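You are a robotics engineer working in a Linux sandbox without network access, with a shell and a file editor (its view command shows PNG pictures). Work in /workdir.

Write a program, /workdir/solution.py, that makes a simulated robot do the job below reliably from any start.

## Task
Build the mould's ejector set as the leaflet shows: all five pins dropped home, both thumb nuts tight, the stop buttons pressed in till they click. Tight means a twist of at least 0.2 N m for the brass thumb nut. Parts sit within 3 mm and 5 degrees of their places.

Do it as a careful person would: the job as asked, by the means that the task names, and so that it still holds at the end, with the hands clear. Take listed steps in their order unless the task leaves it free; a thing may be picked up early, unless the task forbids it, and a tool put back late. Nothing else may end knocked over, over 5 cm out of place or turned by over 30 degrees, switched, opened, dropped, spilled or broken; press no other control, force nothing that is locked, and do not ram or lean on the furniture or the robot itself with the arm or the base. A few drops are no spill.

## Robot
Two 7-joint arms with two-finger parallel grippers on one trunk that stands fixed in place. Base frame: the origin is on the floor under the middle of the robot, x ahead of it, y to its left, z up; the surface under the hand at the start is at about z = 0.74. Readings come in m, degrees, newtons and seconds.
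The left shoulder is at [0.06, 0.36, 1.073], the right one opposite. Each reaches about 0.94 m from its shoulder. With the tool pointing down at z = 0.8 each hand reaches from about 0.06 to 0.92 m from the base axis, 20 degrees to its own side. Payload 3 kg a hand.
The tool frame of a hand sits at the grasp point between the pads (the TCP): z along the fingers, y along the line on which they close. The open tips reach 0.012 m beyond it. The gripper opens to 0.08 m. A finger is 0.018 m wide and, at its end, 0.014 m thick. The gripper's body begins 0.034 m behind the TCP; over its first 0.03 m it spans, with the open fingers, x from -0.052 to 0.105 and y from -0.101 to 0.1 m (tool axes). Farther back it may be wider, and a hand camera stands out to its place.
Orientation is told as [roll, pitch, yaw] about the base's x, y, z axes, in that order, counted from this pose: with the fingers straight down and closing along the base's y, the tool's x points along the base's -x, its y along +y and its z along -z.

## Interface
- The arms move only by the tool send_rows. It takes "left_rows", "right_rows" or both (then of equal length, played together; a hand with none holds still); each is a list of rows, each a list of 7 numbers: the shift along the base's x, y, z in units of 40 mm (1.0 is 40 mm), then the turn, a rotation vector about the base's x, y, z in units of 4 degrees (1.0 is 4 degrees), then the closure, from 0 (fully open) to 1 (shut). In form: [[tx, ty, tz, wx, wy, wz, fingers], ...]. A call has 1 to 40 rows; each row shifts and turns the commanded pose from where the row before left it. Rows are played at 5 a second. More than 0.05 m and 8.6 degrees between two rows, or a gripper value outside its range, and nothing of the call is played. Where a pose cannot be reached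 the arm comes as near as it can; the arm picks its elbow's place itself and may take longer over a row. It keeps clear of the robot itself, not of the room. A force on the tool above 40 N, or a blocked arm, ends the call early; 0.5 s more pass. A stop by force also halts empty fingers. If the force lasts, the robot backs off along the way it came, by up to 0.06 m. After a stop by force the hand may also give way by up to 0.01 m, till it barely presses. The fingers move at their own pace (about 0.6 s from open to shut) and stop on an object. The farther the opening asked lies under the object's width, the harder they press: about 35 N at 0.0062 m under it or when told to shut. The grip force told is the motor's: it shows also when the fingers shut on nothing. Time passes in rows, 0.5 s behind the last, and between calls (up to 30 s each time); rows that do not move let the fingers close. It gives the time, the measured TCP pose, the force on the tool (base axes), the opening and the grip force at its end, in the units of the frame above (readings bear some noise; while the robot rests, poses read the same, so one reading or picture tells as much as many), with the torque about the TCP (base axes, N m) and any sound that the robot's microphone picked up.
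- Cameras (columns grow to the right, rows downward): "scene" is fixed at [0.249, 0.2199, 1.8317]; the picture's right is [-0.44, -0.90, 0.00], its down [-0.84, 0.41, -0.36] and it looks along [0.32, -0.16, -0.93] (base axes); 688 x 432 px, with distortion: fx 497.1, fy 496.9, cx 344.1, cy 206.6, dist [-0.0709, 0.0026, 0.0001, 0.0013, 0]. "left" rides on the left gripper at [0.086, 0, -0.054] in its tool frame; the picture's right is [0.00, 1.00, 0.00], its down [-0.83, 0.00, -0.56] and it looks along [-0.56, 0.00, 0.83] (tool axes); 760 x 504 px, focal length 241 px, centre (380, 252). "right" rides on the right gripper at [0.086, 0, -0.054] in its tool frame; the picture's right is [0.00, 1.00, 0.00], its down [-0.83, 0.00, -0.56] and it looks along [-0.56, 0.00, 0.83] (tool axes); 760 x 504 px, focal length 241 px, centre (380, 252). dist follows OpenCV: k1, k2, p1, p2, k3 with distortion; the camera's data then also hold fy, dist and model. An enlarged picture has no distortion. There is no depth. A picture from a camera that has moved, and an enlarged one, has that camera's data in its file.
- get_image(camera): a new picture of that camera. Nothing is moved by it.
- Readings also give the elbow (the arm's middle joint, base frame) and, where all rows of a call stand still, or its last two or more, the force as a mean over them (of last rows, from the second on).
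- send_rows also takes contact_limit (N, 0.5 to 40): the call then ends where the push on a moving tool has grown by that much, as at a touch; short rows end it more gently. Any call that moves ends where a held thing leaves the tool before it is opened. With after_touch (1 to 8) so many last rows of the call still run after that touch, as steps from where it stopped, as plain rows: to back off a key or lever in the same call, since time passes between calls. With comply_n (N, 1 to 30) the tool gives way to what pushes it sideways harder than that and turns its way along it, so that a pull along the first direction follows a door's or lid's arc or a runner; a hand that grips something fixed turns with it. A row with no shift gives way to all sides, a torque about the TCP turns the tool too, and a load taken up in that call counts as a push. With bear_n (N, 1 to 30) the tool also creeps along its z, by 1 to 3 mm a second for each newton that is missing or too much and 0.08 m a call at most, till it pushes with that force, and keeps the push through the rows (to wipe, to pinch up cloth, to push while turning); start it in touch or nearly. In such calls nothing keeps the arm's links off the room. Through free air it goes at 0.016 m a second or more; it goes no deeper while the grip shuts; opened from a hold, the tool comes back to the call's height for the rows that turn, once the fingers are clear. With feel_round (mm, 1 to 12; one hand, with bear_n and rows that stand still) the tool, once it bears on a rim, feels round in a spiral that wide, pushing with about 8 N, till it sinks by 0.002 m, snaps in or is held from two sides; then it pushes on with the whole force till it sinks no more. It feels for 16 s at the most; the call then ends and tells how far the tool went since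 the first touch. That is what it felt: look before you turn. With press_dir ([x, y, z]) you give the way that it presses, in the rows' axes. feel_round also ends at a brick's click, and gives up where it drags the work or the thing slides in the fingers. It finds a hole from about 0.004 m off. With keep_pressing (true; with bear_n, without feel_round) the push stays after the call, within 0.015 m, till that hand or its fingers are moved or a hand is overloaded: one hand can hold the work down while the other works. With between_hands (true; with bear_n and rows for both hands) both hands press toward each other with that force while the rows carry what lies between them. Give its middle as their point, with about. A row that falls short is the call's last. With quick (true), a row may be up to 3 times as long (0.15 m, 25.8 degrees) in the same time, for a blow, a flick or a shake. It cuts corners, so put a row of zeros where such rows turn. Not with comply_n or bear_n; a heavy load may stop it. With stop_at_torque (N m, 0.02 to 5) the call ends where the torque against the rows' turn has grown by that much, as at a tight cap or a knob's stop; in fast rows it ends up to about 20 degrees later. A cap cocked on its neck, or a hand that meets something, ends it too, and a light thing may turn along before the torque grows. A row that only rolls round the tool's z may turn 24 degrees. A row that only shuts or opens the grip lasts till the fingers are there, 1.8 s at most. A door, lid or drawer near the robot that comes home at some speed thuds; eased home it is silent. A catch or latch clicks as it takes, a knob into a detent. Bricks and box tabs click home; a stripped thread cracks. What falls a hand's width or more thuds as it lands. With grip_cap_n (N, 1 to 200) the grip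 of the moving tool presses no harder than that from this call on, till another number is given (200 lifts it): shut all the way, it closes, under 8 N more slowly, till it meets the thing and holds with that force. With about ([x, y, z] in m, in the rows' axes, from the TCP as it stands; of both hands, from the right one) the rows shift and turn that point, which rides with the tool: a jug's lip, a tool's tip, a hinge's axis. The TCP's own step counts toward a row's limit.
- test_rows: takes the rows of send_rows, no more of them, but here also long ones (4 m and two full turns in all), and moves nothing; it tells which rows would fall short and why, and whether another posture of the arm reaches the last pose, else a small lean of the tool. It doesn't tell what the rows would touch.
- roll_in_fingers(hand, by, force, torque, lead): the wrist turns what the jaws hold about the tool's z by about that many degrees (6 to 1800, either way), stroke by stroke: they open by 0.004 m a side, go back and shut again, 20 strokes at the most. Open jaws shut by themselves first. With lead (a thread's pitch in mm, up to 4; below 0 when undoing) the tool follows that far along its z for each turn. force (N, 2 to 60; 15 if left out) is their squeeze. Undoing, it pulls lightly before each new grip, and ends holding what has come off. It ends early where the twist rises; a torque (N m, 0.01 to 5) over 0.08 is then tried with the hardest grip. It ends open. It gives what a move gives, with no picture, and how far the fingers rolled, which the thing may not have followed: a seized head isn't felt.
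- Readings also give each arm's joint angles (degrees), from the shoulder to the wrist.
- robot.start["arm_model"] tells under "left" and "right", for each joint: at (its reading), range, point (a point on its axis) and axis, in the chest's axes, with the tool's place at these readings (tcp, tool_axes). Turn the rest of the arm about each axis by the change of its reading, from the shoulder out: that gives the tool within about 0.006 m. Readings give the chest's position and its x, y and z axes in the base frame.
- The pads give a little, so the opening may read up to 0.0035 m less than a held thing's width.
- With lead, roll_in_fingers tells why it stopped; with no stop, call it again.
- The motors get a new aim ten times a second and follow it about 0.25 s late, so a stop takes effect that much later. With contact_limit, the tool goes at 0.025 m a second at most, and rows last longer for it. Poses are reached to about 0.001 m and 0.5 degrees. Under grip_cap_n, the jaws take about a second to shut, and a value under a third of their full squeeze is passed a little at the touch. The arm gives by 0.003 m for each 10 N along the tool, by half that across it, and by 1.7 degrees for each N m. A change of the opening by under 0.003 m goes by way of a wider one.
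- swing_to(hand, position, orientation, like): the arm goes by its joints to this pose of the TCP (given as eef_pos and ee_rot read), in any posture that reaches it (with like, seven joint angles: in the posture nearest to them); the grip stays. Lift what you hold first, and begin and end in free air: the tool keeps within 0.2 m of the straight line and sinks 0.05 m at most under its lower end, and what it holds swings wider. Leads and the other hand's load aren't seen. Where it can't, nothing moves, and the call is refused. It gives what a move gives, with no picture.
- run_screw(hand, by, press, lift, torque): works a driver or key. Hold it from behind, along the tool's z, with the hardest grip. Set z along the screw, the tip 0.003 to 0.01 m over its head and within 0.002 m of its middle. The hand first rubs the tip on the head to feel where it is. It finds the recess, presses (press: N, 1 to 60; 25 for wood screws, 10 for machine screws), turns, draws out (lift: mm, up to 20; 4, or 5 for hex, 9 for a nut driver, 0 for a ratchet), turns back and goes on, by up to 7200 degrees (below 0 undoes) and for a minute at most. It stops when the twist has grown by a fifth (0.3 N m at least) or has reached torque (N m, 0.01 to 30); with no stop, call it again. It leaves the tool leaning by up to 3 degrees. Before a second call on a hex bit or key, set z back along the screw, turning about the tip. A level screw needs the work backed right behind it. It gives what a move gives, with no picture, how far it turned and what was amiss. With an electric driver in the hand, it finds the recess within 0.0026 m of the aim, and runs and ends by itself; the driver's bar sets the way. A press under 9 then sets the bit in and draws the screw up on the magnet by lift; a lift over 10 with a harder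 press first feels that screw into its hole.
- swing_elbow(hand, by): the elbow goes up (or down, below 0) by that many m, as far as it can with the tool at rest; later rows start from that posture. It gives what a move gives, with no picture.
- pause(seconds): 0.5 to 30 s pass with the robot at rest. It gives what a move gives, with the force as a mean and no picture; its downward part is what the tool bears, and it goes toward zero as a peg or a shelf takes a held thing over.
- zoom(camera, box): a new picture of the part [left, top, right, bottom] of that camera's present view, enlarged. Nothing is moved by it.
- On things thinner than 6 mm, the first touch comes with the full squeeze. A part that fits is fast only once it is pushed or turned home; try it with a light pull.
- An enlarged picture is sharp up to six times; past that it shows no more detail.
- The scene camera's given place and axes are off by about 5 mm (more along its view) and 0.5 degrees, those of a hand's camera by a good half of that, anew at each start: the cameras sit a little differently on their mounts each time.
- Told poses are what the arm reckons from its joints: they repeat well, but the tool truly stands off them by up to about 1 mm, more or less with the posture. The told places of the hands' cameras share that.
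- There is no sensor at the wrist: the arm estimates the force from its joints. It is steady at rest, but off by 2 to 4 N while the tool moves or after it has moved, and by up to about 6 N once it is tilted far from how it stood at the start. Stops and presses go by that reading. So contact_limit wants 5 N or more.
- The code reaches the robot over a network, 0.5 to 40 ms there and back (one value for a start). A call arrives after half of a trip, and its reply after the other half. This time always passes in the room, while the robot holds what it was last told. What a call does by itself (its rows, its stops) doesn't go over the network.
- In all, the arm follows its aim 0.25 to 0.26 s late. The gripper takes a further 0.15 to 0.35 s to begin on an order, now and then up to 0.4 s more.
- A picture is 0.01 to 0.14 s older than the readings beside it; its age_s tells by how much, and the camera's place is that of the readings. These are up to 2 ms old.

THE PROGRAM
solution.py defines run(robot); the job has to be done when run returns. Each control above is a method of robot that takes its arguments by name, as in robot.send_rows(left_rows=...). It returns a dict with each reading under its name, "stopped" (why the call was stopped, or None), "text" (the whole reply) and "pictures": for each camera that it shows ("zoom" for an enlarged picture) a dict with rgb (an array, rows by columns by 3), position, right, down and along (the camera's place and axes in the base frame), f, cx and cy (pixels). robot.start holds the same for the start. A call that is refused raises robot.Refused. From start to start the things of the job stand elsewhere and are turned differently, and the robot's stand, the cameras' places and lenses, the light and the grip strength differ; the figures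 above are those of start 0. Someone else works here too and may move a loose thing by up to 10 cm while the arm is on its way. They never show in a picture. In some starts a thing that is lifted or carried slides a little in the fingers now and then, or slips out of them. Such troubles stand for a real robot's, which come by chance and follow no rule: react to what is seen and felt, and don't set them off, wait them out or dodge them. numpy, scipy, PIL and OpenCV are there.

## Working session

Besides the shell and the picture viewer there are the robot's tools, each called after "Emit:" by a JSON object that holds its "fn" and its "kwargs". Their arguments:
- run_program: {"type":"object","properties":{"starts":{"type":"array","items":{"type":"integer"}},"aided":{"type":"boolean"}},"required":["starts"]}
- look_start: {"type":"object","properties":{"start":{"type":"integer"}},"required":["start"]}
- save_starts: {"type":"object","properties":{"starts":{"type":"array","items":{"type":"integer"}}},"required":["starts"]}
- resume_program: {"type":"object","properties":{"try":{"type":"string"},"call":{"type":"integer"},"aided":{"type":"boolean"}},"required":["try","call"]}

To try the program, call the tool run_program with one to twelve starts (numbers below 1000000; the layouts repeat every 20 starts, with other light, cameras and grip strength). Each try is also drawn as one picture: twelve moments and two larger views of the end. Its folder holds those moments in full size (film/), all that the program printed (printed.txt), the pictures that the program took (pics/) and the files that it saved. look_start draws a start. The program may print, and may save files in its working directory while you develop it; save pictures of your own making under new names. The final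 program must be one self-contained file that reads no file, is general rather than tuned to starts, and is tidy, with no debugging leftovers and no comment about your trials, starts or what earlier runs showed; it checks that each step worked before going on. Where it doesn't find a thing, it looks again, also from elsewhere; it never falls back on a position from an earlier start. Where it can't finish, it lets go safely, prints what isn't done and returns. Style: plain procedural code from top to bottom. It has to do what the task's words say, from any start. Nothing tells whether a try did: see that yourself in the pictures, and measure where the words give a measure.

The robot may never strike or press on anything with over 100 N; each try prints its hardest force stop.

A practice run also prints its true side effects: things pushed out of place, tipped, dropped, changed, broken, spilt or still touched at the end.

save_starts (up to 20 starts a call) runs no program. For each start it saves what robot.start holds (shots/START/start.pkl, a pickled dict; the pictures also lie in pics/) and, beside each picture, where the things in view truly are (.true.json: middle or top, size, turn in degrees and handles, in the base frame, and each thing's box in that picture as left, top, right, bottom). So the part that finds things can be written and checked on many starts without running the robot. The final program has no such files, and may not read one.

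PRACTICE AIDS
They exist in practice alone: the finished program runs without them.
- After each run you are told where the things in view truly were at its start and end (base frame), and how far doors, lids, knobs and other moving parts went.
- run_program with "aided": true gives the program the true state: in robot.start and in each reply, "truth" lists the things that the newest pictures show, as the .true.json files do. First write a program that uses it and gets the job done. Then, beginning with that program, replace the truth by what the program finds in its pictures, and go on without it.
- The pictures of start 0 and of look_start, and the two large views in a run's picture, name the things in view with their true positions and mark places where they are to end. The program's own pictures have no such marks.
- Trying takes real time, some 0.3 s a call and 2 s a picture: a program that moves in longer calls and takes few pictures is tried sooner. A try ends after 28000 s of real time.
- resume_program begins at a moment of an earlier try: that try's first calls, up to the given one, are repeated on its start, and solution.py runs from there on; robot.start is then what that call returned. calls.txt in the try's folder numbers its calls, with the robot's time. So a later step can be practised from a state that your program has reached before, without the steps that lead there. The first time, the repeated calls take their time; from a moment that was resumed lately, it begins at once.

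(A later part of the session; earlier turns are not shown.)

Emit:
{"fn": "run_program", "kwargs": {"starts": [0], "aided": true}}

```text
start 0: the program ran to its end; ended at 14 s after 24 calls; force stops 0; side effects: none; picture: runs/002_start0/film.png
truly, at the start (base frame, m): mould core plate middle [0.511, 0.082, 0.803], turned 122.0 degrees; ejector pin middle [0.566, -0.092, 0.79], turned -81.0 degrees; ejector pin middle [0.573, -0.142, 0.79], turned -81.0 degrees; ejector pin middle [0.581, -0.191, 0.79], turned -81.0 degrees; ejector pin middle [0.588, -0.241, 0.79], turned -81.0 degrees; bronze sprue pin middle [0.518, -0.115, 0.79], turned -81.0 degrees; die spring middle [0.683, -0.048, 0.755], turned 60.0 degrees; spacer rail middle [0.503, 0.483, 0.771], turned -62.0 degrees; die spring middle [0.703, -0.101, 0.755], turned -18.0 degrees; spacer rail middle [0.715, 0.192, 0.771], turned -27.0 degrees; red retainer plate middle [0.498, 0.258, 0.757], turned -8.0 degrees; green back plate middle [0.682, 0.388, 0.746], turned 94.0 degrees; brass thumb nut middle [0.724, 0.082, 0.747], turned -55.0 degrees; black stop button middle [0.528, -0.179, 0.78], turned -81.0 degrees; brass thumb nut middle [0.666, -0.326, 0.747], turned -84.0 degrees; black stop button middle [0.536, -0.233, 0.78], turned -81.0 degrees
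truly, at the end (base frame, m): mould core plate middle [0.511, 0.082, 0.803], turned 122.0 degrees; ejector pin middle [0.566, -0.092, 0.79], turned -81.0 degrees; ejector pin middle [0.573, -0.142, 0.79], turned -81.0 degrees; ejector pin middle [0.581, -0.191, 0.79], turned -81.0 degrees; ejector pin middle [0.588, -0.241, 0.79], turned -81.0 degrees; bronze sprue pin middle [0.518, -0.115, 0.79], turned -81.0 degrees; die spring middle [0.683, -0.048, 0.755], turned 60.0 degrees; spacer rail middle [0.503, 0.483, 0.771], turned -62.0 degrees; die spring middle [0.703, -0.101, 0.755], turned -18.0 degrees; spacer rail middle [0.715, 0.192, 0.771], turned -27.0 degrees; red retainer plate middle [0.498, 0.258, 0.757], turned -8.0 degrees; green back plate middle [0.682, 0.388, 0.746], turned 94.0 degrees; brass thumb nut middle [0.724, 0.082, 0.747], turned -55.0 degrees; black stop button middle [0.528, -0.179, 0.78], turned -81.0 degrees; brass thumb nut middle [0.666, -0.326, 0.747], turned -84.0 degrees; black stop button middle [0.536, -0.233, 0.78], turned -81.0 degrees
_grip_force', 'right_joint angles', 'right_elbow', "left joints allow a turn about the tool's z of", 'chest position', 'chest axes', 'truth', 'pictures'] []
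clock: 10.9
left_eef_pos: [0.69, 0.3888, 0.8798]
left_ee_rot: [0.0, 0.1, 0.0]
left_contact_force: [0.9, -1.6, 2.7]
left_ft_torque: [-0.07, -0.06, -0.12]
left_width: 0.0799
left_grip_force: 0.1
left_joint angles: [-1.8, 28.1, -0.9, 109.1, 0.7, 42.9, -3.1]
left_elbow: [0.282, 0.3679, 1.313]
right_eef_pos: [0.5798, -0.17, 0.9207]
right_ee_rot: [0.2, 0.3, 0.0]
right_contact_force: [-0.2, -0.4, 0.8]
right_ft_torque: [-0.09, -0.19, -0.15]
right_width: 0.0799
right_grip_force: 0.1
right_joint angles: [4.2, 13.5, 15.9, 125.8, -5.1, 41.5, 23.5]
right_elbow: [0.2088, -0.3261, 1.362]
left joints allow a turn about the tool's z of: [240.0, -150.0]
chest position: [0.0, 0.0001, 1.0729]
chest axes: [[1.0, 0.0, 0.0], [0.0, 1.0, 0.0], [0.0, 0.0, 1.0]] ['stopped', 'text', 'clock', 'left_eef_pos', 'left_ee_rot', 'left_contact_force', 'left_ft_torque', 'left_width', 'left_grip_force', 'left_joint angles', 'left_elbow', 'right_eef_pos', 'right_ee_rot', 'right_contact_force', 'right_ft_torque', 'right_width', 'right_grip_force', 'right_joint angles', 'right_elbow', "left joints allow a turn about the tool's z of", 'chest position', 'chest axes', 'truth', 'pictures'] []
clock: 13.5
left_eef_pos: [0.5112, 0.4819, 0.9208]
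left_ee_rot: [0.0, 0.0, -0.1]
left_contact_force: [1.0, 0.2, 3.6]
left_ft_torque: [-0.23, 0.19, -0.12]
left_width: 0.0799
left_grip_force: 0.1
left_joint angles: [-9.5, 0.5, -5.6, 143.2, 0.1, 36.3, -15.2]
left_elbow: [0.1429, 0.3821, 1.388]
right_eef_pos: [0.5796, -0.1702, 0.9207]
right_ee_rot: [0.2, 0.3, 0.0]
right_contact_force: [-0.2, -0.4, -0.2]
right_ft_torque: [-0.06, -0.19, -0.21]
right_width: 0.0799
right_grip_force: 0.1
right_joint angles: [4.2, 13.5, 15.9, 125.8, -5.1, 41.5, 23.5]
right_elbow: [0.2088, -0.3261, 1.362]
left joints allow a turn about the tool's z of: [190.0, -130.0]
chest position: [-0.0001, 0.0001, 1.0729]
chest axes: [[1.0, 0.0, 0.0], [0.0, 1.0, 0.0], [0.0, 0.0, 1.0]] ['stopped', 'text', 'clock', 'left_eef_pos', 'left_ee_rot', 'left_contact_force', 'left_ft_torque', 'left_width', 'left_grip_force', 'left_joint angles', 'left_elbow', 'right_eef_pos', 'right_ee_rot', 'right_contact_force', 'right_ft_torque', 'right_width', 'right_grip_force', 'right_joint angles', 'right_elbow', "left joints allow a turn about the tool's z of", 'chest position', 'chest axes', 'truth', 'pictures'] []
```

```bash
cd /workdir; ls runs/002_start0 runs/002_start0/pics; head -c 7000 runs/002_start0/printed.txt; cat runs/002_start0/calls.txt
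```

```text
runs/002_start0:
calls.txt
film
film.png
pics
printed.txt
solution.py

runs/002_start0/pics:
000_left.json
000_left.png
000_right.json
000_right.png
000_scene.json
000_scene.png
001_zoom.json
001_zoom.png
002_zoom.json
002_zoom.png
003_zoom.json
003_zoom.png
004_zoom.json
004_zoom.png
005_zoom.json
005_zoom.png
008_right.json
008_right.png
009_zoom.json
009_zoom.png
012_right.json
012_right.png
013_zoom.json
013_zoom.png
015_right.json
015_right.png
016_zoom.json
016_zoom.png
018_left.json
018_left.png
019_zoom.json
019_zoom.png
022_left.json
022_left.png
023_zoom.json
023_zoom.png
025_left.json
025_left.png
026_zoom.json
026_zoom.png
dict_keys(['stopped', 'text', 'clock', 'left_eef_pos', 'left_ee_rot', 'left_contact_force', 'left_ft_torque', 'left_width', 'left_grip_force', 'left_joint angles', 'left_elbow', 'right_eef_pos', 'right_ee_rot', 'right_contact_force', 'right_ft_torque', 'right_width', 'right_grip_force', 'right_joint angles', 'right_elbow', 'chest position', 'chest axes', 'truth', 'pictures', 'arm_model'])
[{'name': 'mould core plate', 'centre': [0.511, 0.082, 0.803], 'size': [0.19, 0.132, 0.126], 'yaw': 122.0, 'tilt': 0, 'foot_top_z': [0.74, 0.866]}, {'name': 'ejector pin', 'centre': [0.566, -0.092, 0.79], 'size': [0.014, 0.014, 0.088], 'yaw': -81.0, 'tilt': 0, 'foot_top_z': [0.746, 0.834]}, {'name': 'ejector pin', 'centre': [0.573, -0.142, 0.79], 'size': [0.014, 0.014, 0.088], 'yaw': -81.0, 'tilt': 0, 'foot_top_z': [0.746, 0.834]}, {'name': 'ejector pin', 'centre': [0.581, -0.191, 0.79], 'size': [0.014, 0.014, 0.088], 'yaw': -81.0, 'tilt': 0, 'foot_top_z': [0.746, 0.834]}, {'name': 'ejector pin', 'centre': [0.588, -0.241, 0.79], 'size': [0.014, 0.014, 0.088], 'yaw': -81.0, 'tilt': 0, 'foot_top_z': [0.746, 0.834]}, {'name': 'bronze sprue pin',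 'centre': [0.518, -0.115, 0.79], 'size': [0.016, 0.016, 0.088], 'yaw': -81.0, 'tilt': 0, 'foot_top_z': [0.746, 0.834]}, {'name': 'die spring', 'centre': [0.683, -0.048, 0.755], 'size': [0.02, 0.02, 0.03], 'yaw': 60.0, 'tilt': 0, 'foot_top_z': [0.74, 0.77]}, {'name': 'spacer rail', 'centre': [0.503, 0.483, 0.771], 'size': [0.15, 0.018, 0.062], 'yaw': -62.0, 'tilt': 0, 'foot_top_z': [0.74, 0.802]}, {'name': 'die spring', 'centre': [0.703, -0.101, 0.755], 'size': [0.02, 0.02, 0.03], 'yaw': -18.0, 'tilt': 0, 'foot_top_z': [0.74, 0.77]}, {'name': 'spacer rail', 'centre': [0.715, 0.192, 0.771], 'size': [0.15, 0.018, 0.062], 'yaw': -27.0, 'tilt': 0, 'foot_top_z': [0.74, 0.802]}, {'name': 'red retainer plate', 'centre': [0.498, 0.258, 0.757], 'size': [0.17, 0.054, 0.035], 'yaw': -8.0, 'tilt': 0, 'foot_top_z': [0.74, 0.775]}, {'name': 'green back plate', 'centre': [0.682, 0.388, 0.746], 'size': [0.17, 0.054, 0.012], 'yaw': 94.0, 'tilt': 0, 'foot_top_z': [0.74, 0.752]}, {'name': 'brass thumb nut', 'centre': [0.724, 0.082, 0.747], 'size': [0.025, 0.025, 0.015], 'yaw': -55.0, 'tilt': 0, 'foot_top_z': [0.74, 0.755]}, {'name': 'black stop button', 'centre': [0.528, -0.179, 0.78], 'size': [0.016, 0.016, 0.018], 'yaw': -81.0, 'tilt': 0, 'foot_top_z': [0.771, 0.789]}, {'name': 'brass thumb nut', 'centre': [0.666, -0.326, 0.747], 'size': [0.025, 0.025, 0.015], 'yaw': -84.0, 'tilt': 0, 'foot_top_z': [0.74, 0.755]}, {'name': 'black stop button', 'centre': [0.536, -0.233, 0.78], 'size': [0.016, 0.016, 0.018], 'yaw': -81.0, 'tilt': 0, 'foot_top_z': [0.771, 0.789]}]
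dict_keys(['stopped', 'text', '2.80 times; it has an f, cx and cy of its own', 'truth', 'pictures']) 2.80 times; it has an f, cx and cy of its own
{'position': array([0.249 , 0.2199, 1.8317]), 'right': array([-0.4377, -0.8991,  0.    ]), 'down': array([-0.8393,  0.4086, -0.3586]), 'along': array([ 0.3224, -0.1569, -0.9335]), 'f': 1392.1, 'cx': 514.2, 'cy': 591.9, 'age_s': 0.027, 'rgb': (433, 688, 3)}
clock: 1.8
left_eef_pos: [0.4497, 0.4498, 1.0497]
left_ee_rot: [-0.1, -0.1, -0.1]
left_contact_force: [1.5, -3.9, 2.8]
left_ft_torque: [0.34, 0.14, -0.03]
left_width: 0.0799
left_grip_force: 0.0
left_joint angles: [-3.0, -24.9, -9.7, 147.2, -4.6, 57.4, -9.4]
left_elbow: [0.0, 0.371, 1.394]
right_eef_pos: [0.4725, -0.2143, 1.0701]
right_ee_rot: [0.0, -0.1, 0.0]
right_contact_force: [0.4, -0.1, 0.0]
right_ft_torque: [-0.05, -0.06, -0.07]
right_width: 0.0799
right_grip_force: 0.0
right_joint angles: [10.7, -19.1, 8.3, 139.0, 3.1, 59.9, 17.0]
right_elbow: [0.0321, -0.3529, 1.3981]
left joints allow a turn about the tool's z of: [240.0, -180.0]
chest position: [0.0, 0.0, 1.0729]
chest axes: [[1.0, 0.0001, -0.0001], [-0.0001, 1.0, 0.0001], [0.0001, -0.0001, 1.0]] ['stopped', 'text', 'clock', 'left_eef_pos', 'left_ee_rot', 'left_contact_force', 'left_ft_torque', 'left_width', 'left_grip_force', 'left_joint angles', 'left_elbow', 'right_eef_pos', 'right_ee_rot', 'right_contact_force', 'right_ft_torque', 'right_width', 'right_grip_force', 'right_joint angles', 'right_elbow', "left joints allow a turn about the tool's z of", 'chest position', 'chest axes', 'truth', 'pictures'] []
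clock: 3.8
left_eef_pos: [0.4495, 0.4498, 1.05]
left_ee_rot: [0.1, -0.1, 0.0]
left_contact_force: [1.0, -1.4, 2.7]
left_ft_torque: [-0.15, 0.13, 0.05]
left_width: 0.0799
left_grip_force: 0.0
left_joint angles: [-3.0, -24.9, -9.5, 147.2, -4.8, 57.4, -9.2]
left_elbow: [0.0, 0.371, 1.394]
right_eef_pos: [0.6502, -0.0197, 1.0008]
right_ee_rot: [-0.4, -24.7, 0.1]
right_contact_force: [-1.0, -0.6, 0.5]
right_ft_torque: [0.09, 0.0, -0.22]
right_width: 0.0799
right_grip_force: 0.1
right_joint angles: [19.0, 19.4, 13.1, 110.0, -31.6, 33.6, 54.5]
right_elbow: [0.2249, -0.2838, 1.344]
right joints allow a turn about the tool's z of: [70.0, -280.0]
chest position: [-0.0003, -0.0001, 1.0729]
chest axes: [[1.0, 0.0001, 0.0002], [-0.0001, 1.0, 0.0002], [-0.0002, -0.0002, 1.0]] ['stopped', 'text', 'clock', 'left_eef_pos', 'left_ee_rot', 'left_contact_force', 'left_ft_torque', 'left_width', 'left_grip_force', 'left_joint angles', 'left_elbow', 'right_eef_pos', 'right_ee_rot', 'right_contact_force', 'right_ft_torque', 'right_width', 'right_grip_force', 'right_joint angles', 'right_elbow', "right joints allow a turn about the tool's z of", 'chest position', 'chest axes', 'truth', 'pictures'] []
taken
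{'position': array([ 0.5494, -0.0188,  1.0142]), 'right': array([ 6.0e-04,  1.0e+00, -7.4e-03]), 'down': array([0.5171, 0.006 , 0.8559]), 'along': array([ 0.8559, -0.0045, -0.5171]), 'f': 674.8, 'cx': 366.0, 'cy': 285.6, 'age_s': 0.03, 'rgb': (504, 760, 3)}
clock: 5.1
left_eef_pos: [0.4497, 0.4498, 1.0498]
left_ee_rot: [0.0, -0.1, 0.0]
left_contact_force: [0.5, -0.8, 2.5]
left_ft_torque: [-0.13, 0.26, -0.25]
left_width: 0.0799
left_grip_force: 0.1
left_joint angles: [-3.0, -24.9, -9.6, 147.2, -4.8, 57.4, -9.2]
left_elbow: [0.0, 0.371, 1.394]
right_eef_pos: [0.5301, 0.0817, 0.9994]
right_ee_rot: [0.2, -0.4, -0.1]
right_contact_force: [0.1, 0.3, 0.2]
right_ft_torque: [-0.17, -0.15, -0.13]
right_width: 0.0799
right_grip_force: 0.1
right_joint angles: [22.2, 21.9, 23.6, 101.8, -10.4, 58.0, 50.0]
right_elbow: [0.2212, -0.2581, 1.3379]
right joints allow a turn about the tool's z of: [70.0, -280.0]
chest position: [-0.0001, -0.0001, 1.0729]
chest axes: [[1.0, 0.0, 0.0], [0.0, 1.0, 0.0002], [0.0, -0.0002, 1.0]] ['stopped', 'text', 'clock', 'left_eef_pos', 'left_ee_rot', 'left_contact_force', 'left_ft_torque', 'left_width', 'left_grip_force', 'left_joint angles', 'left_elbow', 'right_eef_pos', 'right_ee_rot', 'right_contact_force', 'right_ft_torque', 'right_width', 'right_grip_force', 'right_joint angles', 'right_elbow', "right joints allow a turn about the tool's z of", 'chest position', 'chest axes', 'truth', 'pictures'] []
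clock: 7.1
left_eef_pos: [0.4496, 0.4502, 1.0497]1 0.1 s zoom
2 0.1 s zoom
3 0.1 s zoom
4 0.1 s zoom
5 0.1 s zoom
6 1.8 s send_rows
7 3.8 s send_rows
8 3.8 s get_image
9 3.8 s zoom
10 5.1 s send_rows
11 5.1 s get_image
12 5.2 s zoom
13 7.1 s send_rows
14 7.1 s get_image
15 7.1 s zoom
16 9.0 s send_rows
17 9.0 s get_image
18 9.1 s zoom
19 10.9 s send_rows
20 10.9 s get_image
21 11.0 s zoom
22 13.5 s send_rows
23 13.5 s get_image
24 13.5 s zoom
```

View /workdir/runs/002_start0/pics/001_zoom.png

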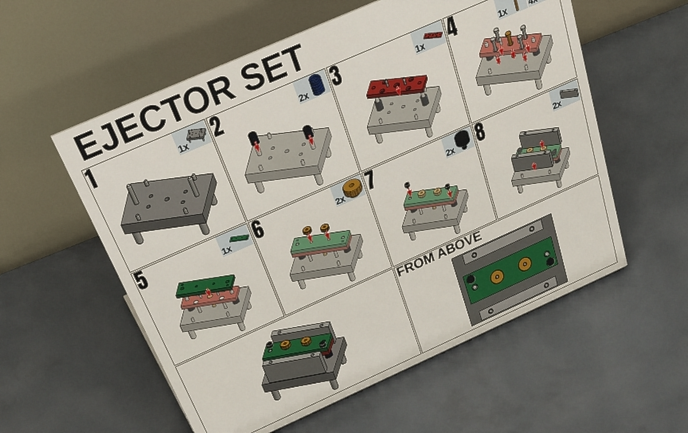

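View /workdir/runs/002_start0/pics/008_right.png

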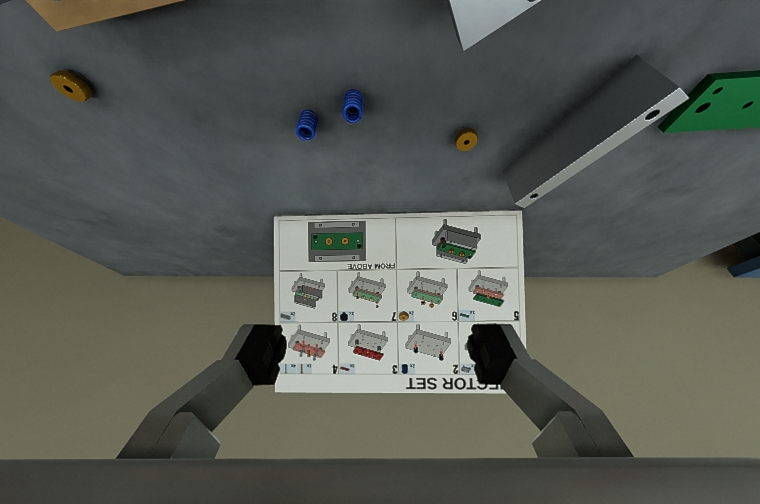

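View /workdir/runs/002_start0/pics/013_zoom.png

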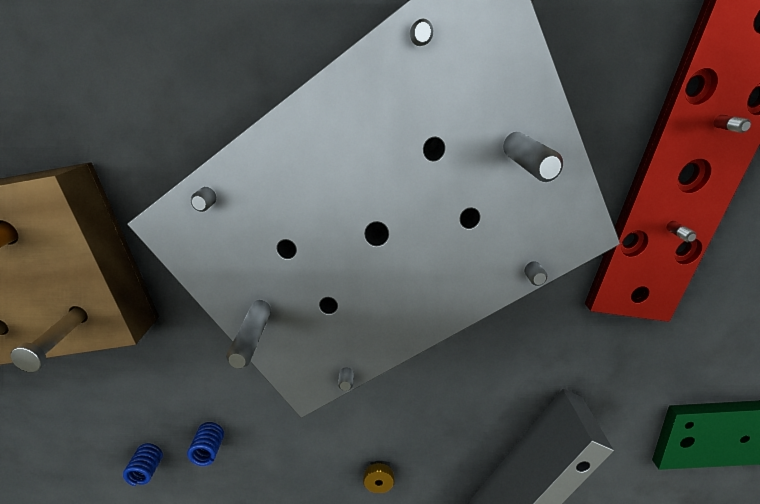

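View /workdir/runs/002_start0/pics/016_zoom.png

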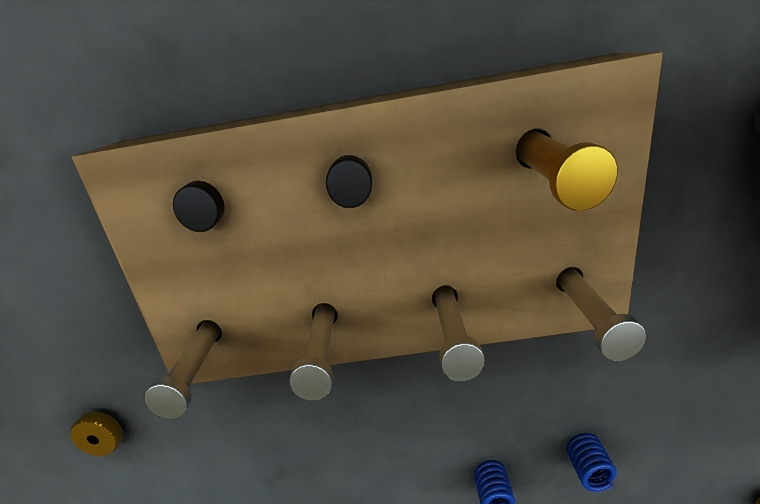

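View /workdir/runs/002_start0/pics/019_zoom.png

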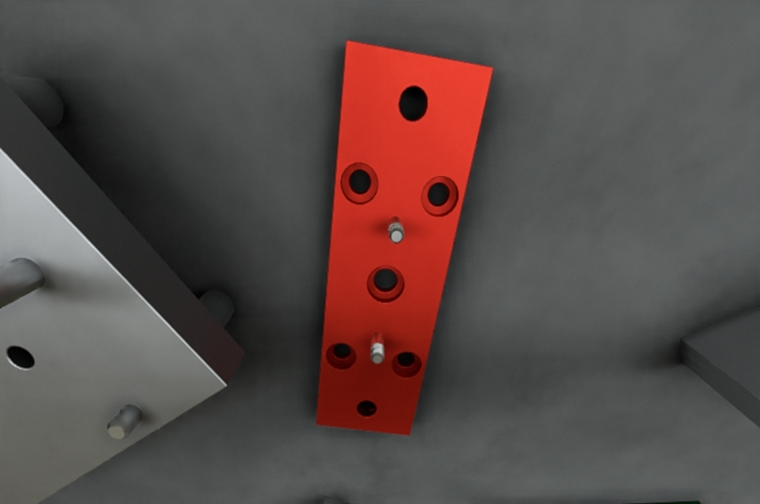

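View /workdir/runs/002_start0/pics/023_zoom.png

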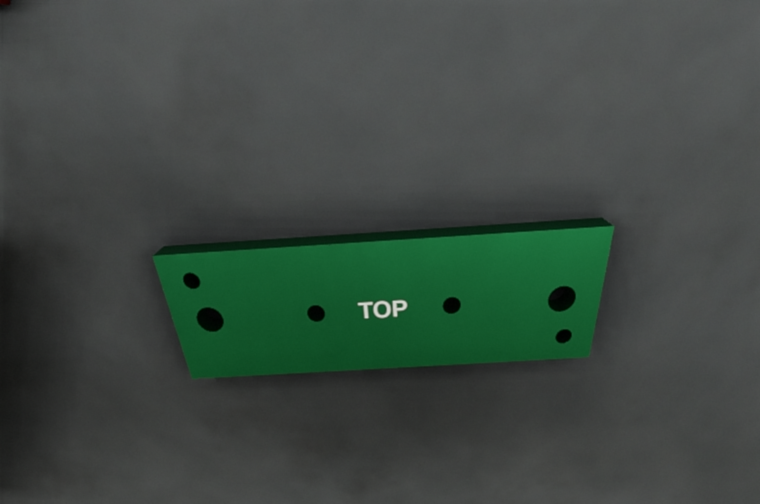

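View /workdir/runs/002_start0/pics/026_zoom.png

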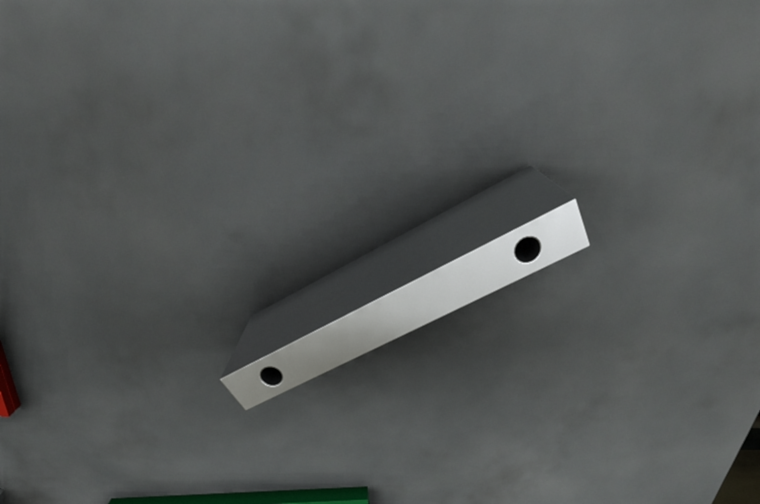

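```bash
cd /workdir; python3 -c "
from PIL import Image
W=Image.new('RGB',(688*2,433*2))
for i in range(4):
    W.paste(Image.open(f'runs/002_start0/pics/00{i+2}_zoom.png'),(688*(i%2),433*(i//2)))
W=W.resize((688*3,433*3),Image.LANCZOS)
W.save('pics/leaf.png')
Image.open('runs/002_start0/pics/009_zoom.png').rotate(180).resize((1520,1008),Image.LANCZOS).save('pics/leaf2.png')
"
```

```text
(no output)
```

View /workdir/pics/leaf.png

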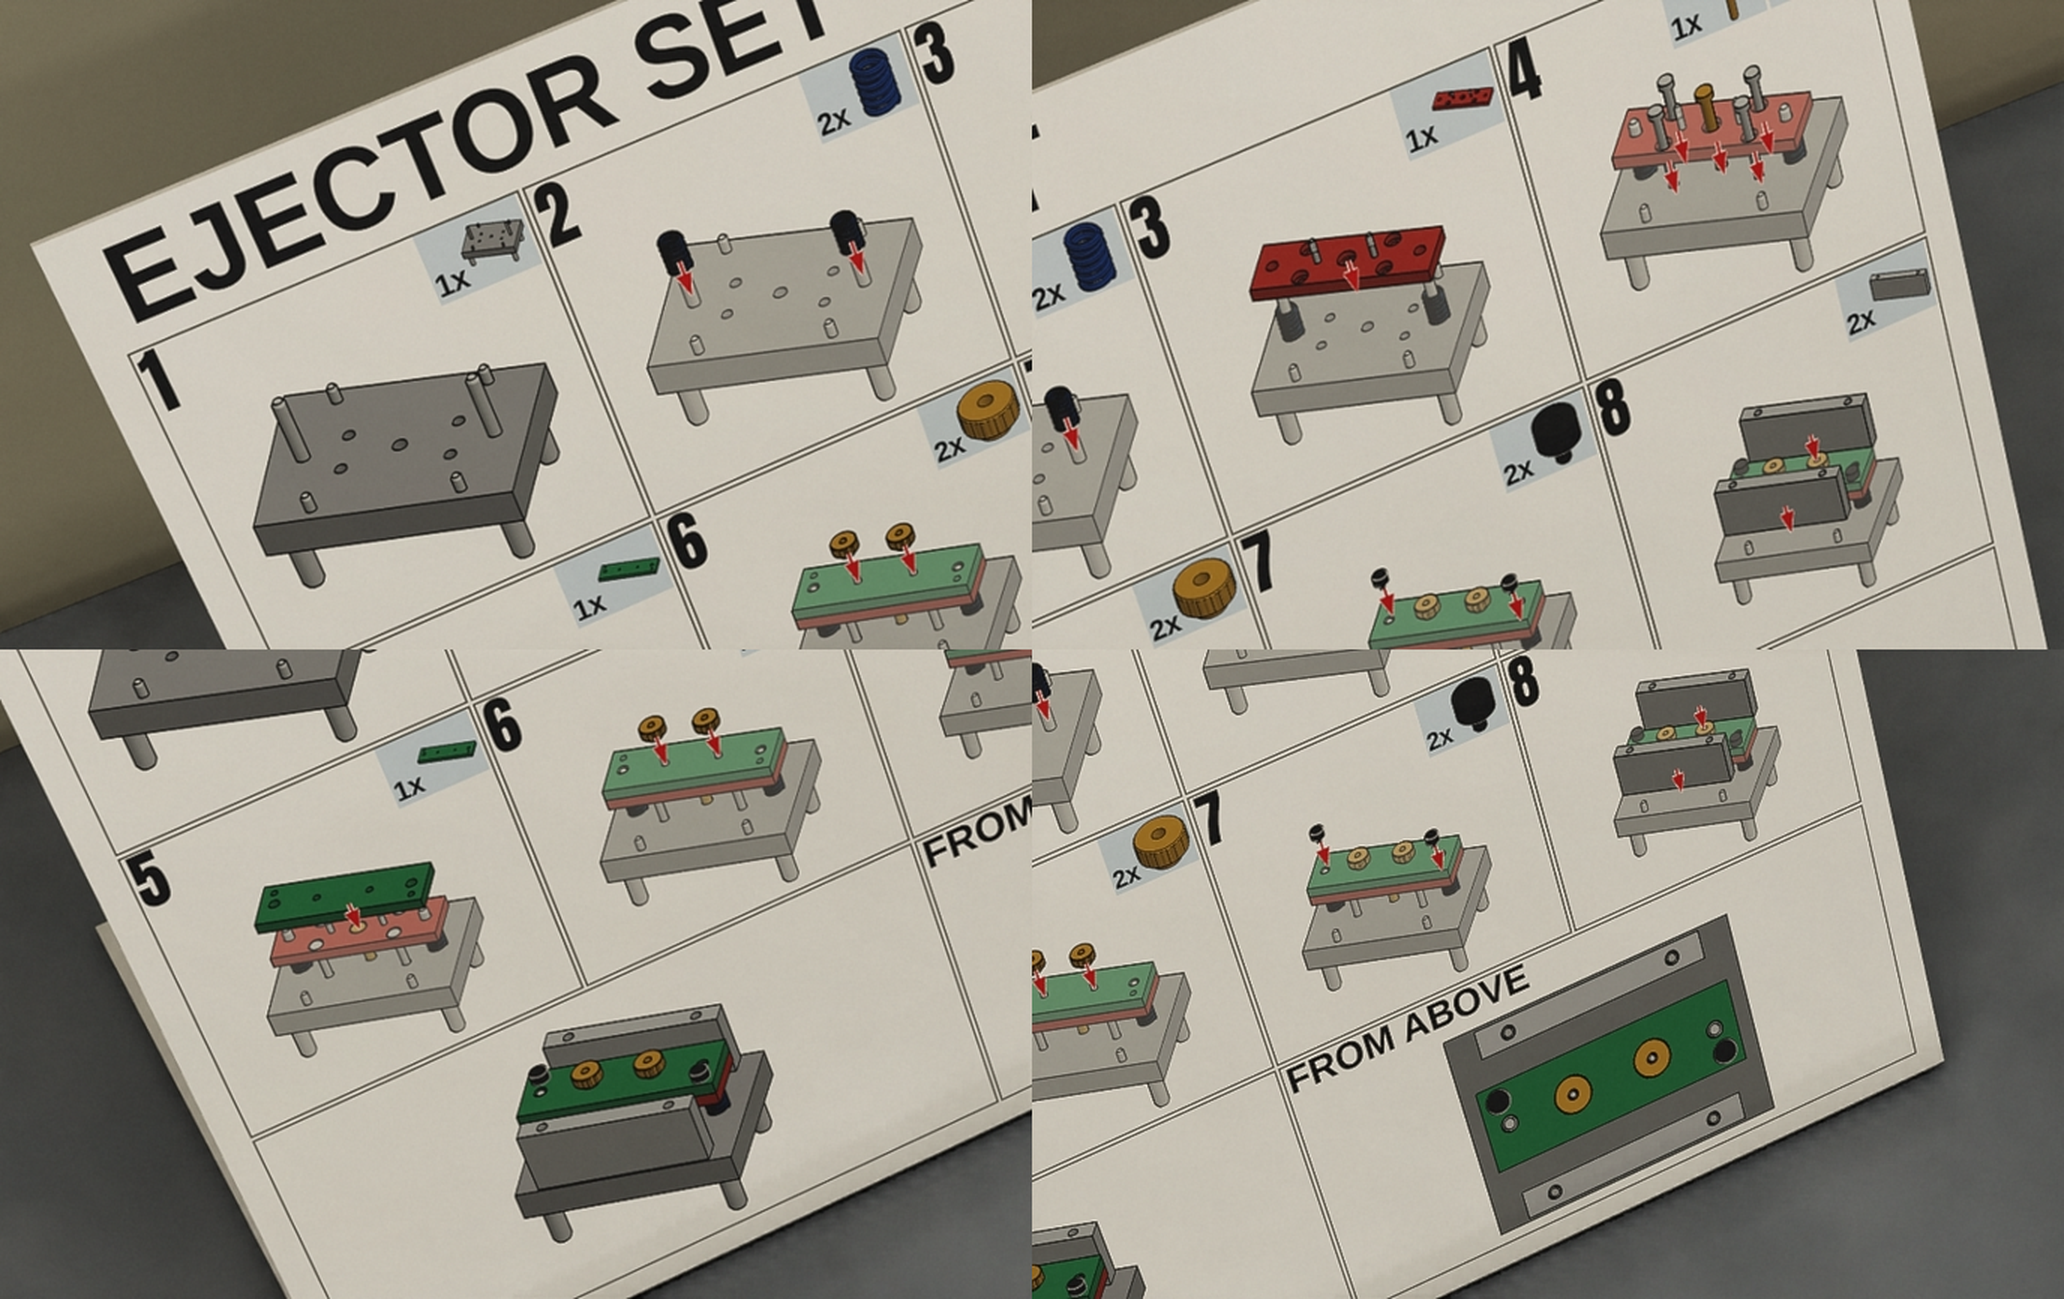

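View /workdir/pics/leaf2.png

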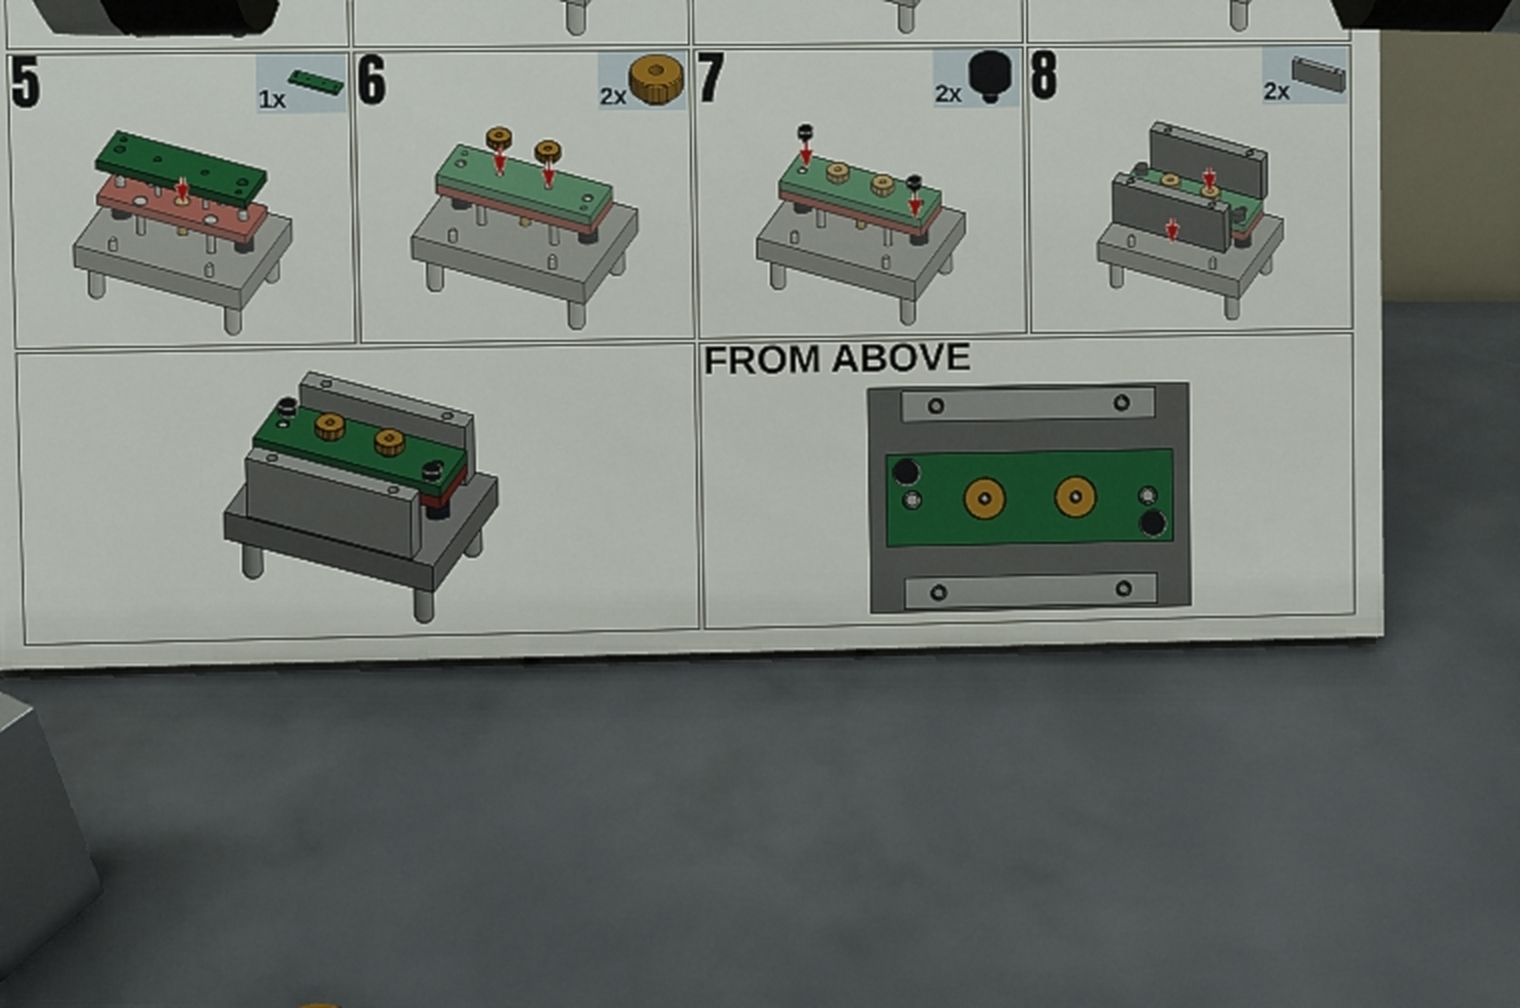

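View /workdir/runs/002_start0/film.png

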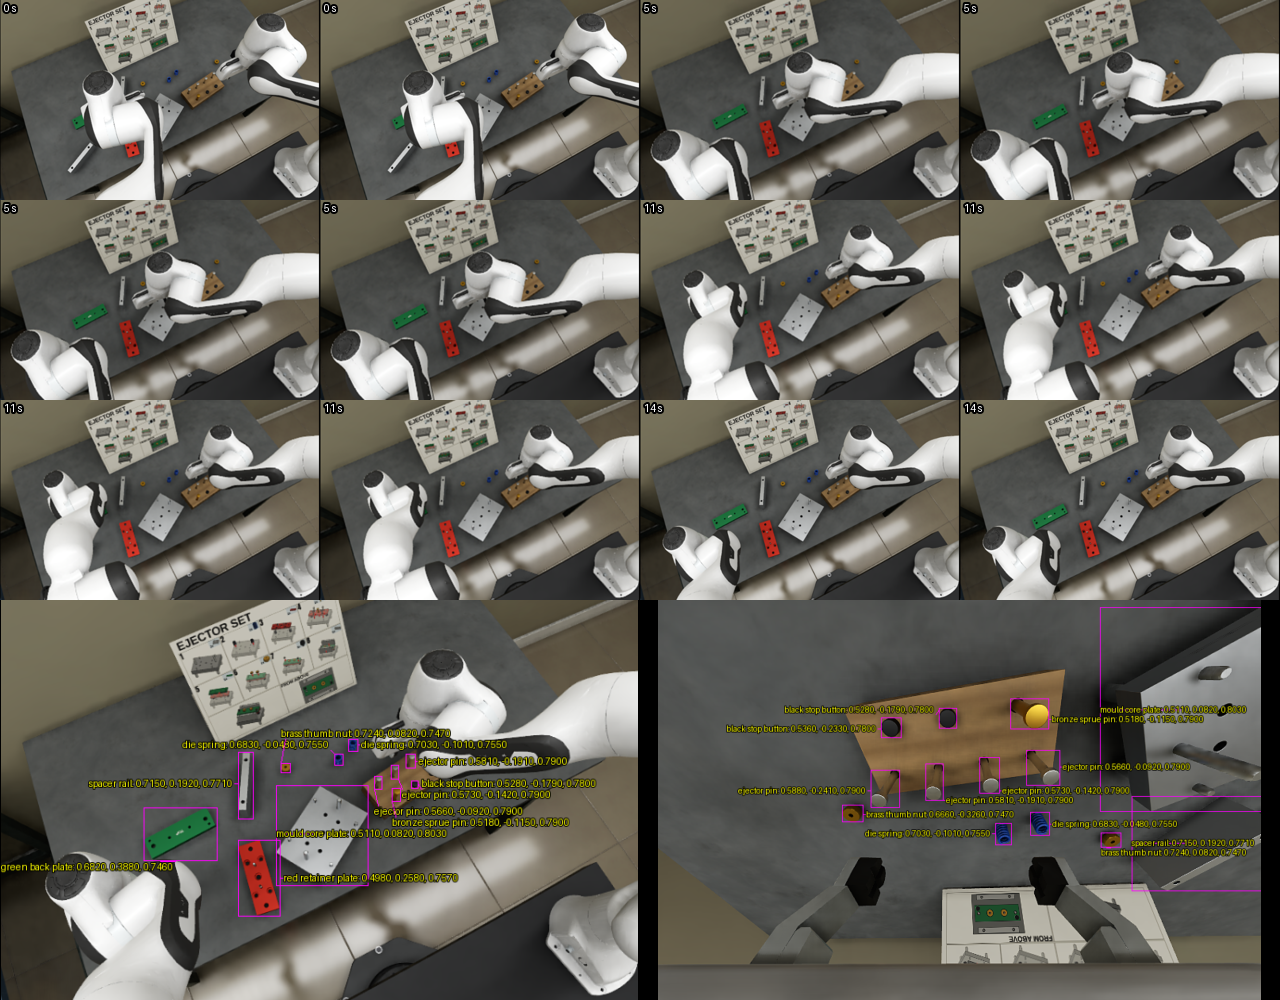

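```bash
cd /workdir; mkdir -p dev; cat > dev/lib0.py <<'EOF'
import numpy as np, pickle, cv2
from scipy.spatial.transform import Rotation as Rot
S={}
DOWN=np.diag([-1.,1,-1])
CP=np.array([0.086,0,-0.054])
def pose(hand):
    st=S['st']
    return np.array(st[hand+'_eef_pos']), Rot.from_euler('xyz',st[hand+'_ee_rot'],degrees=True).as_matrix()@DOWN
def ori(yaw,pitch=0,roll=0):
    return Rot.from_euler('xyz',[roll,pitch,yaw],degrees=True).as_matrix()@DOWN
def send(hand,rows,**k):
    S['st']=S['robot'].send_rows(**{hand+'_rows':[[float(x) for x in r] for r in rows]},**k)
    return S['st']
def brief(hand,tag=''):
    st=S['st']
    print(tag,st['clock'],st[hand+'_eef_pos'],st[hand+'_ee_rot'],'F',st[hand+'_contact_force'],'T',st[hand+'_ft_torque'],'w',st[hand+'_width'],st[hand+'_grip_force'],st['stopped'], [l for l in st['text'].split('\n') if not l.startswith(('left','right','clock','chest'))])
def move(hand,p,R=None,g=None,step=0.04,rest=1,**k):
    if g is None: g=S.get('g'+hand,0)
    S['g'+hand]=g
    cur,R0=pose(hand)
    if R is None: R=R0
    d=np.array(p)-cur; w=Rot.from_matrix(R@R0.T).as_rotvec(degrees=True)
    n=int(max(np.ceil(np.linalg.norm(d)/step),np.ceil(np.linalg.norm(w)/8),1))
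    return send(hand,[list(d/n/0.04)+list(w/n/4)+[g]]*n+[[0]*6+[g]]*rest,**k)
def proj(pic,P):
    d=np.atleast_2d(P)-pic['position']
    z=d@pic['along']
    return np.c_[pic['cx']+pic['f']*(d@pic['right'])/z, pic['cy']+pic['f']*(d@pic['down'])/z]
def cam(hand):
    p,R=pose(hand)
    return dict(position=p+R@CP,right=R@[0,1,0],down=R@[-0.826,0,-0.563],along=R@[-0.563,0,0.826],f=241,cx=380,cy=252)
def snap(hand,P,rad,tag):
    c=cam(hand); u,v=proj(c,P)[0]; r=241*rad/((np.array(P)-c['position'])@c['along'])
    box=[int(max(0,u-r*1.5)),int(max(0,v-r)),int(min(760,u+r*1.5)),int(min(504,v+r))]
    r=S['robot'].zoom(camera=hand,box=box)
    pic=r['pictures']['zoom']; pic['tcp']=pose(hand); pic['hand']=hand; pic['box']=box
    S.setdefault('pics',{})[tag]=pic
    return pic
def aim(hand,P,dist,yaw,pitch):
    R=ori(yaw,pitch)
    al=R@[-0.563,0,0.826]
    move(hand,np.array(P)-al*dist-R@CP,R)
EOF
cat dev/lib0.py > solution.py; cat >> solution.py <<'EOF'
def run(robot):
    S['robot']=robot; S['st']=robot.start
    move('left',[0.45,0.5,1.05])
    C=[0.511,0.082,0.81]
    move('right',[0.5,0.0,1.0])
    for i,(yaw,pitch) in enumerate([(0,0),(0,30),(50,10),(100,10),(140,20),(60,-20),(-40,10)]):
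        aim('right',C,0.27,yaw,pitch); brief('right',f'c{i}')
        snap('right',C,0.1,f'core{i}')
    aim('right',C,0.2,30,0)
    for j,dy in enumerate((-0.06,0,0.06)):
        snap('right',np.array(C)+[-0.53*dy,0.85*dy,0.01],0.04,f'corez{j}')
    p,R=pose('right')
    for k in range(3):
        send('right',[[0]*7]); brief('right','rest')
    for d in ([0.0002,0,0],[0.0002,0,0],[0.0005,0,0],[-0.0005,0,0],[0,0.0003,0],[0,0.001,0],[0,-0.001,0],[0,0,0.001],[0,0,-0.0003]):
        send('right',[list(np.array(d)/0.04)+[0]*4,[0]*7]); brief('right',str(d))
    for i,(yaw,pitch) in enumerate([(0,0),(0,30),(60,0),(-60,0),(0,-30)]):
        K=[0.555,-0.17,0.79]
        aim('right',K,0.25,yaw,pitch); snap('right',K,0.08,f'rack{i}')
    for i,(yaw,pitch) in enumerate([(0,20),(40,-30)]):
        K=[0.666,-0.326,0.747]
        aim('right',K,0.16 if i==0 else 0.22,yaw,pitch); snap('right',K,0.025,f'nut{i}')
    move('right',[0.65,-0.1,0.95])
    for i,(yaw,pitch) in enumerate([(0,30),(30,0)]):
        K=[0.703,-0.101,0.755]
        aim('right',K,0.2,yaw,pitch); snap('right',K,0.03,f'spring{i}')
    move('right',[0.45,-0.4,1.05],ori(0))
    for name,K in (('red',[0.498,0.258,0.755]),('green',[0.682,0.388,0.75]),('rail',[0.503,0.483,0.79])):
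        for i,(yaw,pitch) in enumerate([(0,25),(-80,0),(-80,30),(60,10)]):
            aim('left',K,0.24,yaw,pitch); brief('left',name); snap('left',K,0.075,f'{name}{i}')
    pickle.dump(S['pics'],open('pics.pkl','wb'))
EOF
```

```text
(no output)
```

Emit:
{"fn": "run_program", "kwargs": {"starts": [0]}}

```text
start 0: the program ran to its end; ended at 93 s after 76 calls; force stops 0; side effects: none; picture: runs/003_start0/film.png
truly, at the start (base frame, m): mould core plate middle [0.511, 0.082, 0.803], turned 122.0 degrees; ejector pin middle [0.566, -0.092, 0.79], turned -81.0 degrees; ejector pin middle [0.573, -0.142, 0.79], turned -81.0 degrees; ejector pin middle [0.581, -0.191, 0.79], turned -81.0 degrees; ejector pin middle [0.588, -0.241, 0.79], turned -81.0 degrees; bronze sprue pin middle [0.518, -0.115, 0.79], turned -81.0 degrees; die spring middle [0.683, -0.048, 0.755], turned 60.0 degrees; spacer rail middle [0.503, 0.483, 0.771], turned -62.0 degrees; die spring middle [0.703, -0.101, 0.755], turned -18.0 degrees; spacer rail middle [0.715, 0.192, 0.771], turned -27.0 degrees; red retainer plate middle [0.498, 0.258, 0.757], turned -8.0 degrees; green back plate middle [0.682, 0.388, 0.746], turned 94.0 degrees; brass thumb nut middle [0.724, 0.082, 0.747], turned -55.0 degrees; black stop button middle [0.528, -0.179, 0.78], turned -81.0 degrees; brass thumb nut middle [0.666, -0.326, 0.747], turned -84.0 degrees; black stop button middle [0.536, -0.233, 0.78], turned -81.0 degrees
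truly, at the end (base frame, m): mould core plate middle [0.511, 0.082, 0.803], turned 122.0 degrees; ejector pin middle [0.566, -0.092, 0.79], turned -81.0 degrees; ejector pin middle [0.573, -0.142, 0.79], turned -81.0 degrees; ejector pin middle [0.581, -0.191, 0.79], turned -81.0 degrees; ejector pin middle [0.588, -0.241, 0.79], turned -81.0 degrees; bronze sprue pin middle [0.518, -0.115, 0.79], turned -81.0 degrees; die spring middle [0.683, -0.048, 0.755], turned 60.0 degrees; spacer rail middle [0.503, 0.483, 0.771], turned -62.0 degrees; die spring middle [0.703, -0.101, 0.755], turned -18.0 degrees; spacer rail middle [0.715, 0.192, 0.771], turned -27.0 degrees; red retainer plate middle [0.498, 0.258, 0.757], turned -8.0 degrees; green back plate middle [0.682, 0.388, 0.746], turned 94.0 degrees; brass thumb nut middle [0.724, 0.082, 0.747], turned -55.0 degrees; black stop button middle [0.528, -0.179, 0.78], turned -81.0 degrees; brass thumb nut middle [0.666, -0.326, 0.747], turned -84.0 degrees; black stop button middle [0.536, -0.233, 0.78], turned -81.0 degrees
 25.1 [0.4885, 0.0686, 0.9225] [0.3, 0.2, 30.2] F [0.3, 0.6, 0.6] T [-0.14, -0.04, -0.12] w 0.0799 0.0 None []
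[0.0002, 0, 0] 26.0 [0.4884, 0.0686, 0.9225] [0.3, 0.2, 30.2] F [0.6, 0.4, 0.8] T [-0.13, -0.03, -0.13] w 0.0799 0.0 None []
[0.0005, 0, 0] 26.9 [0.4893, 0.0683, 0.9225] [0.3, 0.2, 30.2] F [0.5, 0.4, 0.8] T [-0.11, -0.06, -0.07] w 0.0799 0.1 None []
[-0.0005, 0, 0] 27.8 [0.4883, 0.0686, 0.9224] [0.3, 0.2, 30.2] F [0.7, 0.1, 1.0] T [-0.04, -0.06, -0.1] w 0.0799 0.0 None []
[0, 0.0003, 0] 28.7 [0.4884, 0.0686, 0.9224] [0.3, 0.2, 30.2] F [0.7, 0.2, 0.7] T [-0.07, -0.07, -0.09] w 0.0799 0.1 None []
[0, 0.001, 0] 29.7 [0.4888, 0.0695, 0.9224] [0.3, 0.2, 30.2] F [0.8, 0.3, 0.6] T [-0.12, -0.03, -0.13] w 0.0799 0.0 None []
[0, -0.001, 0] 30.6 [0.4885, 0.0687, 0.9224] [0.3, 0.2, 30.2] F [0.5, 0.6, 0.7] T [-0.19, -0.08, -0.16] w 0.0799 0.1 None []
[0, 0, 0.001] 31.5 [0.4882, 0.0686, 0.9234] [0.3, 0.2, 30.2] F [0.3, 0.6, 0.7] T [-0.25, -0.05, -0.15] w 0.0799 0.0 None []
[0, 0, -0.0003] 32.4 [0.4882, 0.0686, 0.9233] [0.3, 0.2, 30.2] F [0.7, 0.1, 0.5] T [-0.2, -0.02, -0.14] w 0.0799 0.0 None []
red 61.6 [0.5142, 0.2572, 0.9058] [-0.2, 24.9, -0.1] F [0.0, -1.6, 1.6] T [-0.03, -0.07, -0.12] w 0.0799 0.2 None []
red 64.5 [0.4904, 0.3076, 0.8999] [0.2, 0.1, -80.0] F [0.0, -2.7, 1.8] T [0.2, -0.06, -0.17] w 0.0799 0.1 None []
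red 66.0 [0.5031, 0.2279, 0.9043] [0.0, 30.0, -79.7] F [0.9, -0.6, 1.2] T [-0.07, -0.06, 0.1] w 0.0799 0.0 None []
red 70.4 [0.487, 0.2375, 0.906] [-0.2, 9.8, 60.0] F [0.0, -1.0, 1.9] T [0.06, 0.01, -0.03] w 0.0799 0.1 None []
green 72.8 [0.6978, 0.3881, 0.9007] [0.0, 25.3, -0.4] F [0.2, -1.5, 2.5] T [0.06, -0.17, -0.12] w 0.0799 0.1 None []
green 75.8 [0.6739, 0.4364, 0.8947] [0.1, -0.2, -79.9] F [1.1, -0.8, 1.9] T [0.1, 0.22, -0.17] w 0.0799 0.1 None []
green 77.3 [0.6866, 0.3583, 0.8992] [0.0, 29.8, -79.9] F [-0.2, -0.7, 1.6] T [-0.23, -0.07, -0.06] w 0.0799 0.1 None []
green 81.7 [0.6708, 0.3677, 0.9014] [-0.2, 10.3, 60.0] F [1.1, -1.4, 1.4] T [0.16, -0.01, -0.15] w 0.0799 0.0 None []
rail 84.0 [0.5192, 0.4826, 0.9413] [0.2, 24.9, 0.0] F [0.6, -0.7, 1.3] T [0.03, 0.18, -0.18] w 0.0799 0.0 None []
rail 86.9 [0.4947, 0.5316, 0.9345] [0.3, 0.1, -79.9] F [0.3, -1.0, 2.9] T [0.08, 0.0, -0.01] w 0.0799 0.0 None []
rail 88.5 [0.5087, 0.4532, 0.9392] [-0.2, 30.1, -80.1] F [0.2, -1.2, 1.0] T [-0.03, -0.27, 0.01] w 0.0799 0.1 None []
rail 92.8 [0.4906, 0.4626, 0.941] [-0.3, 10.0, 59.9] F [1.7, -0.1, 2.7] T [-0.03, 0.04, -0.06] w 0.0799 0.0 None []
```

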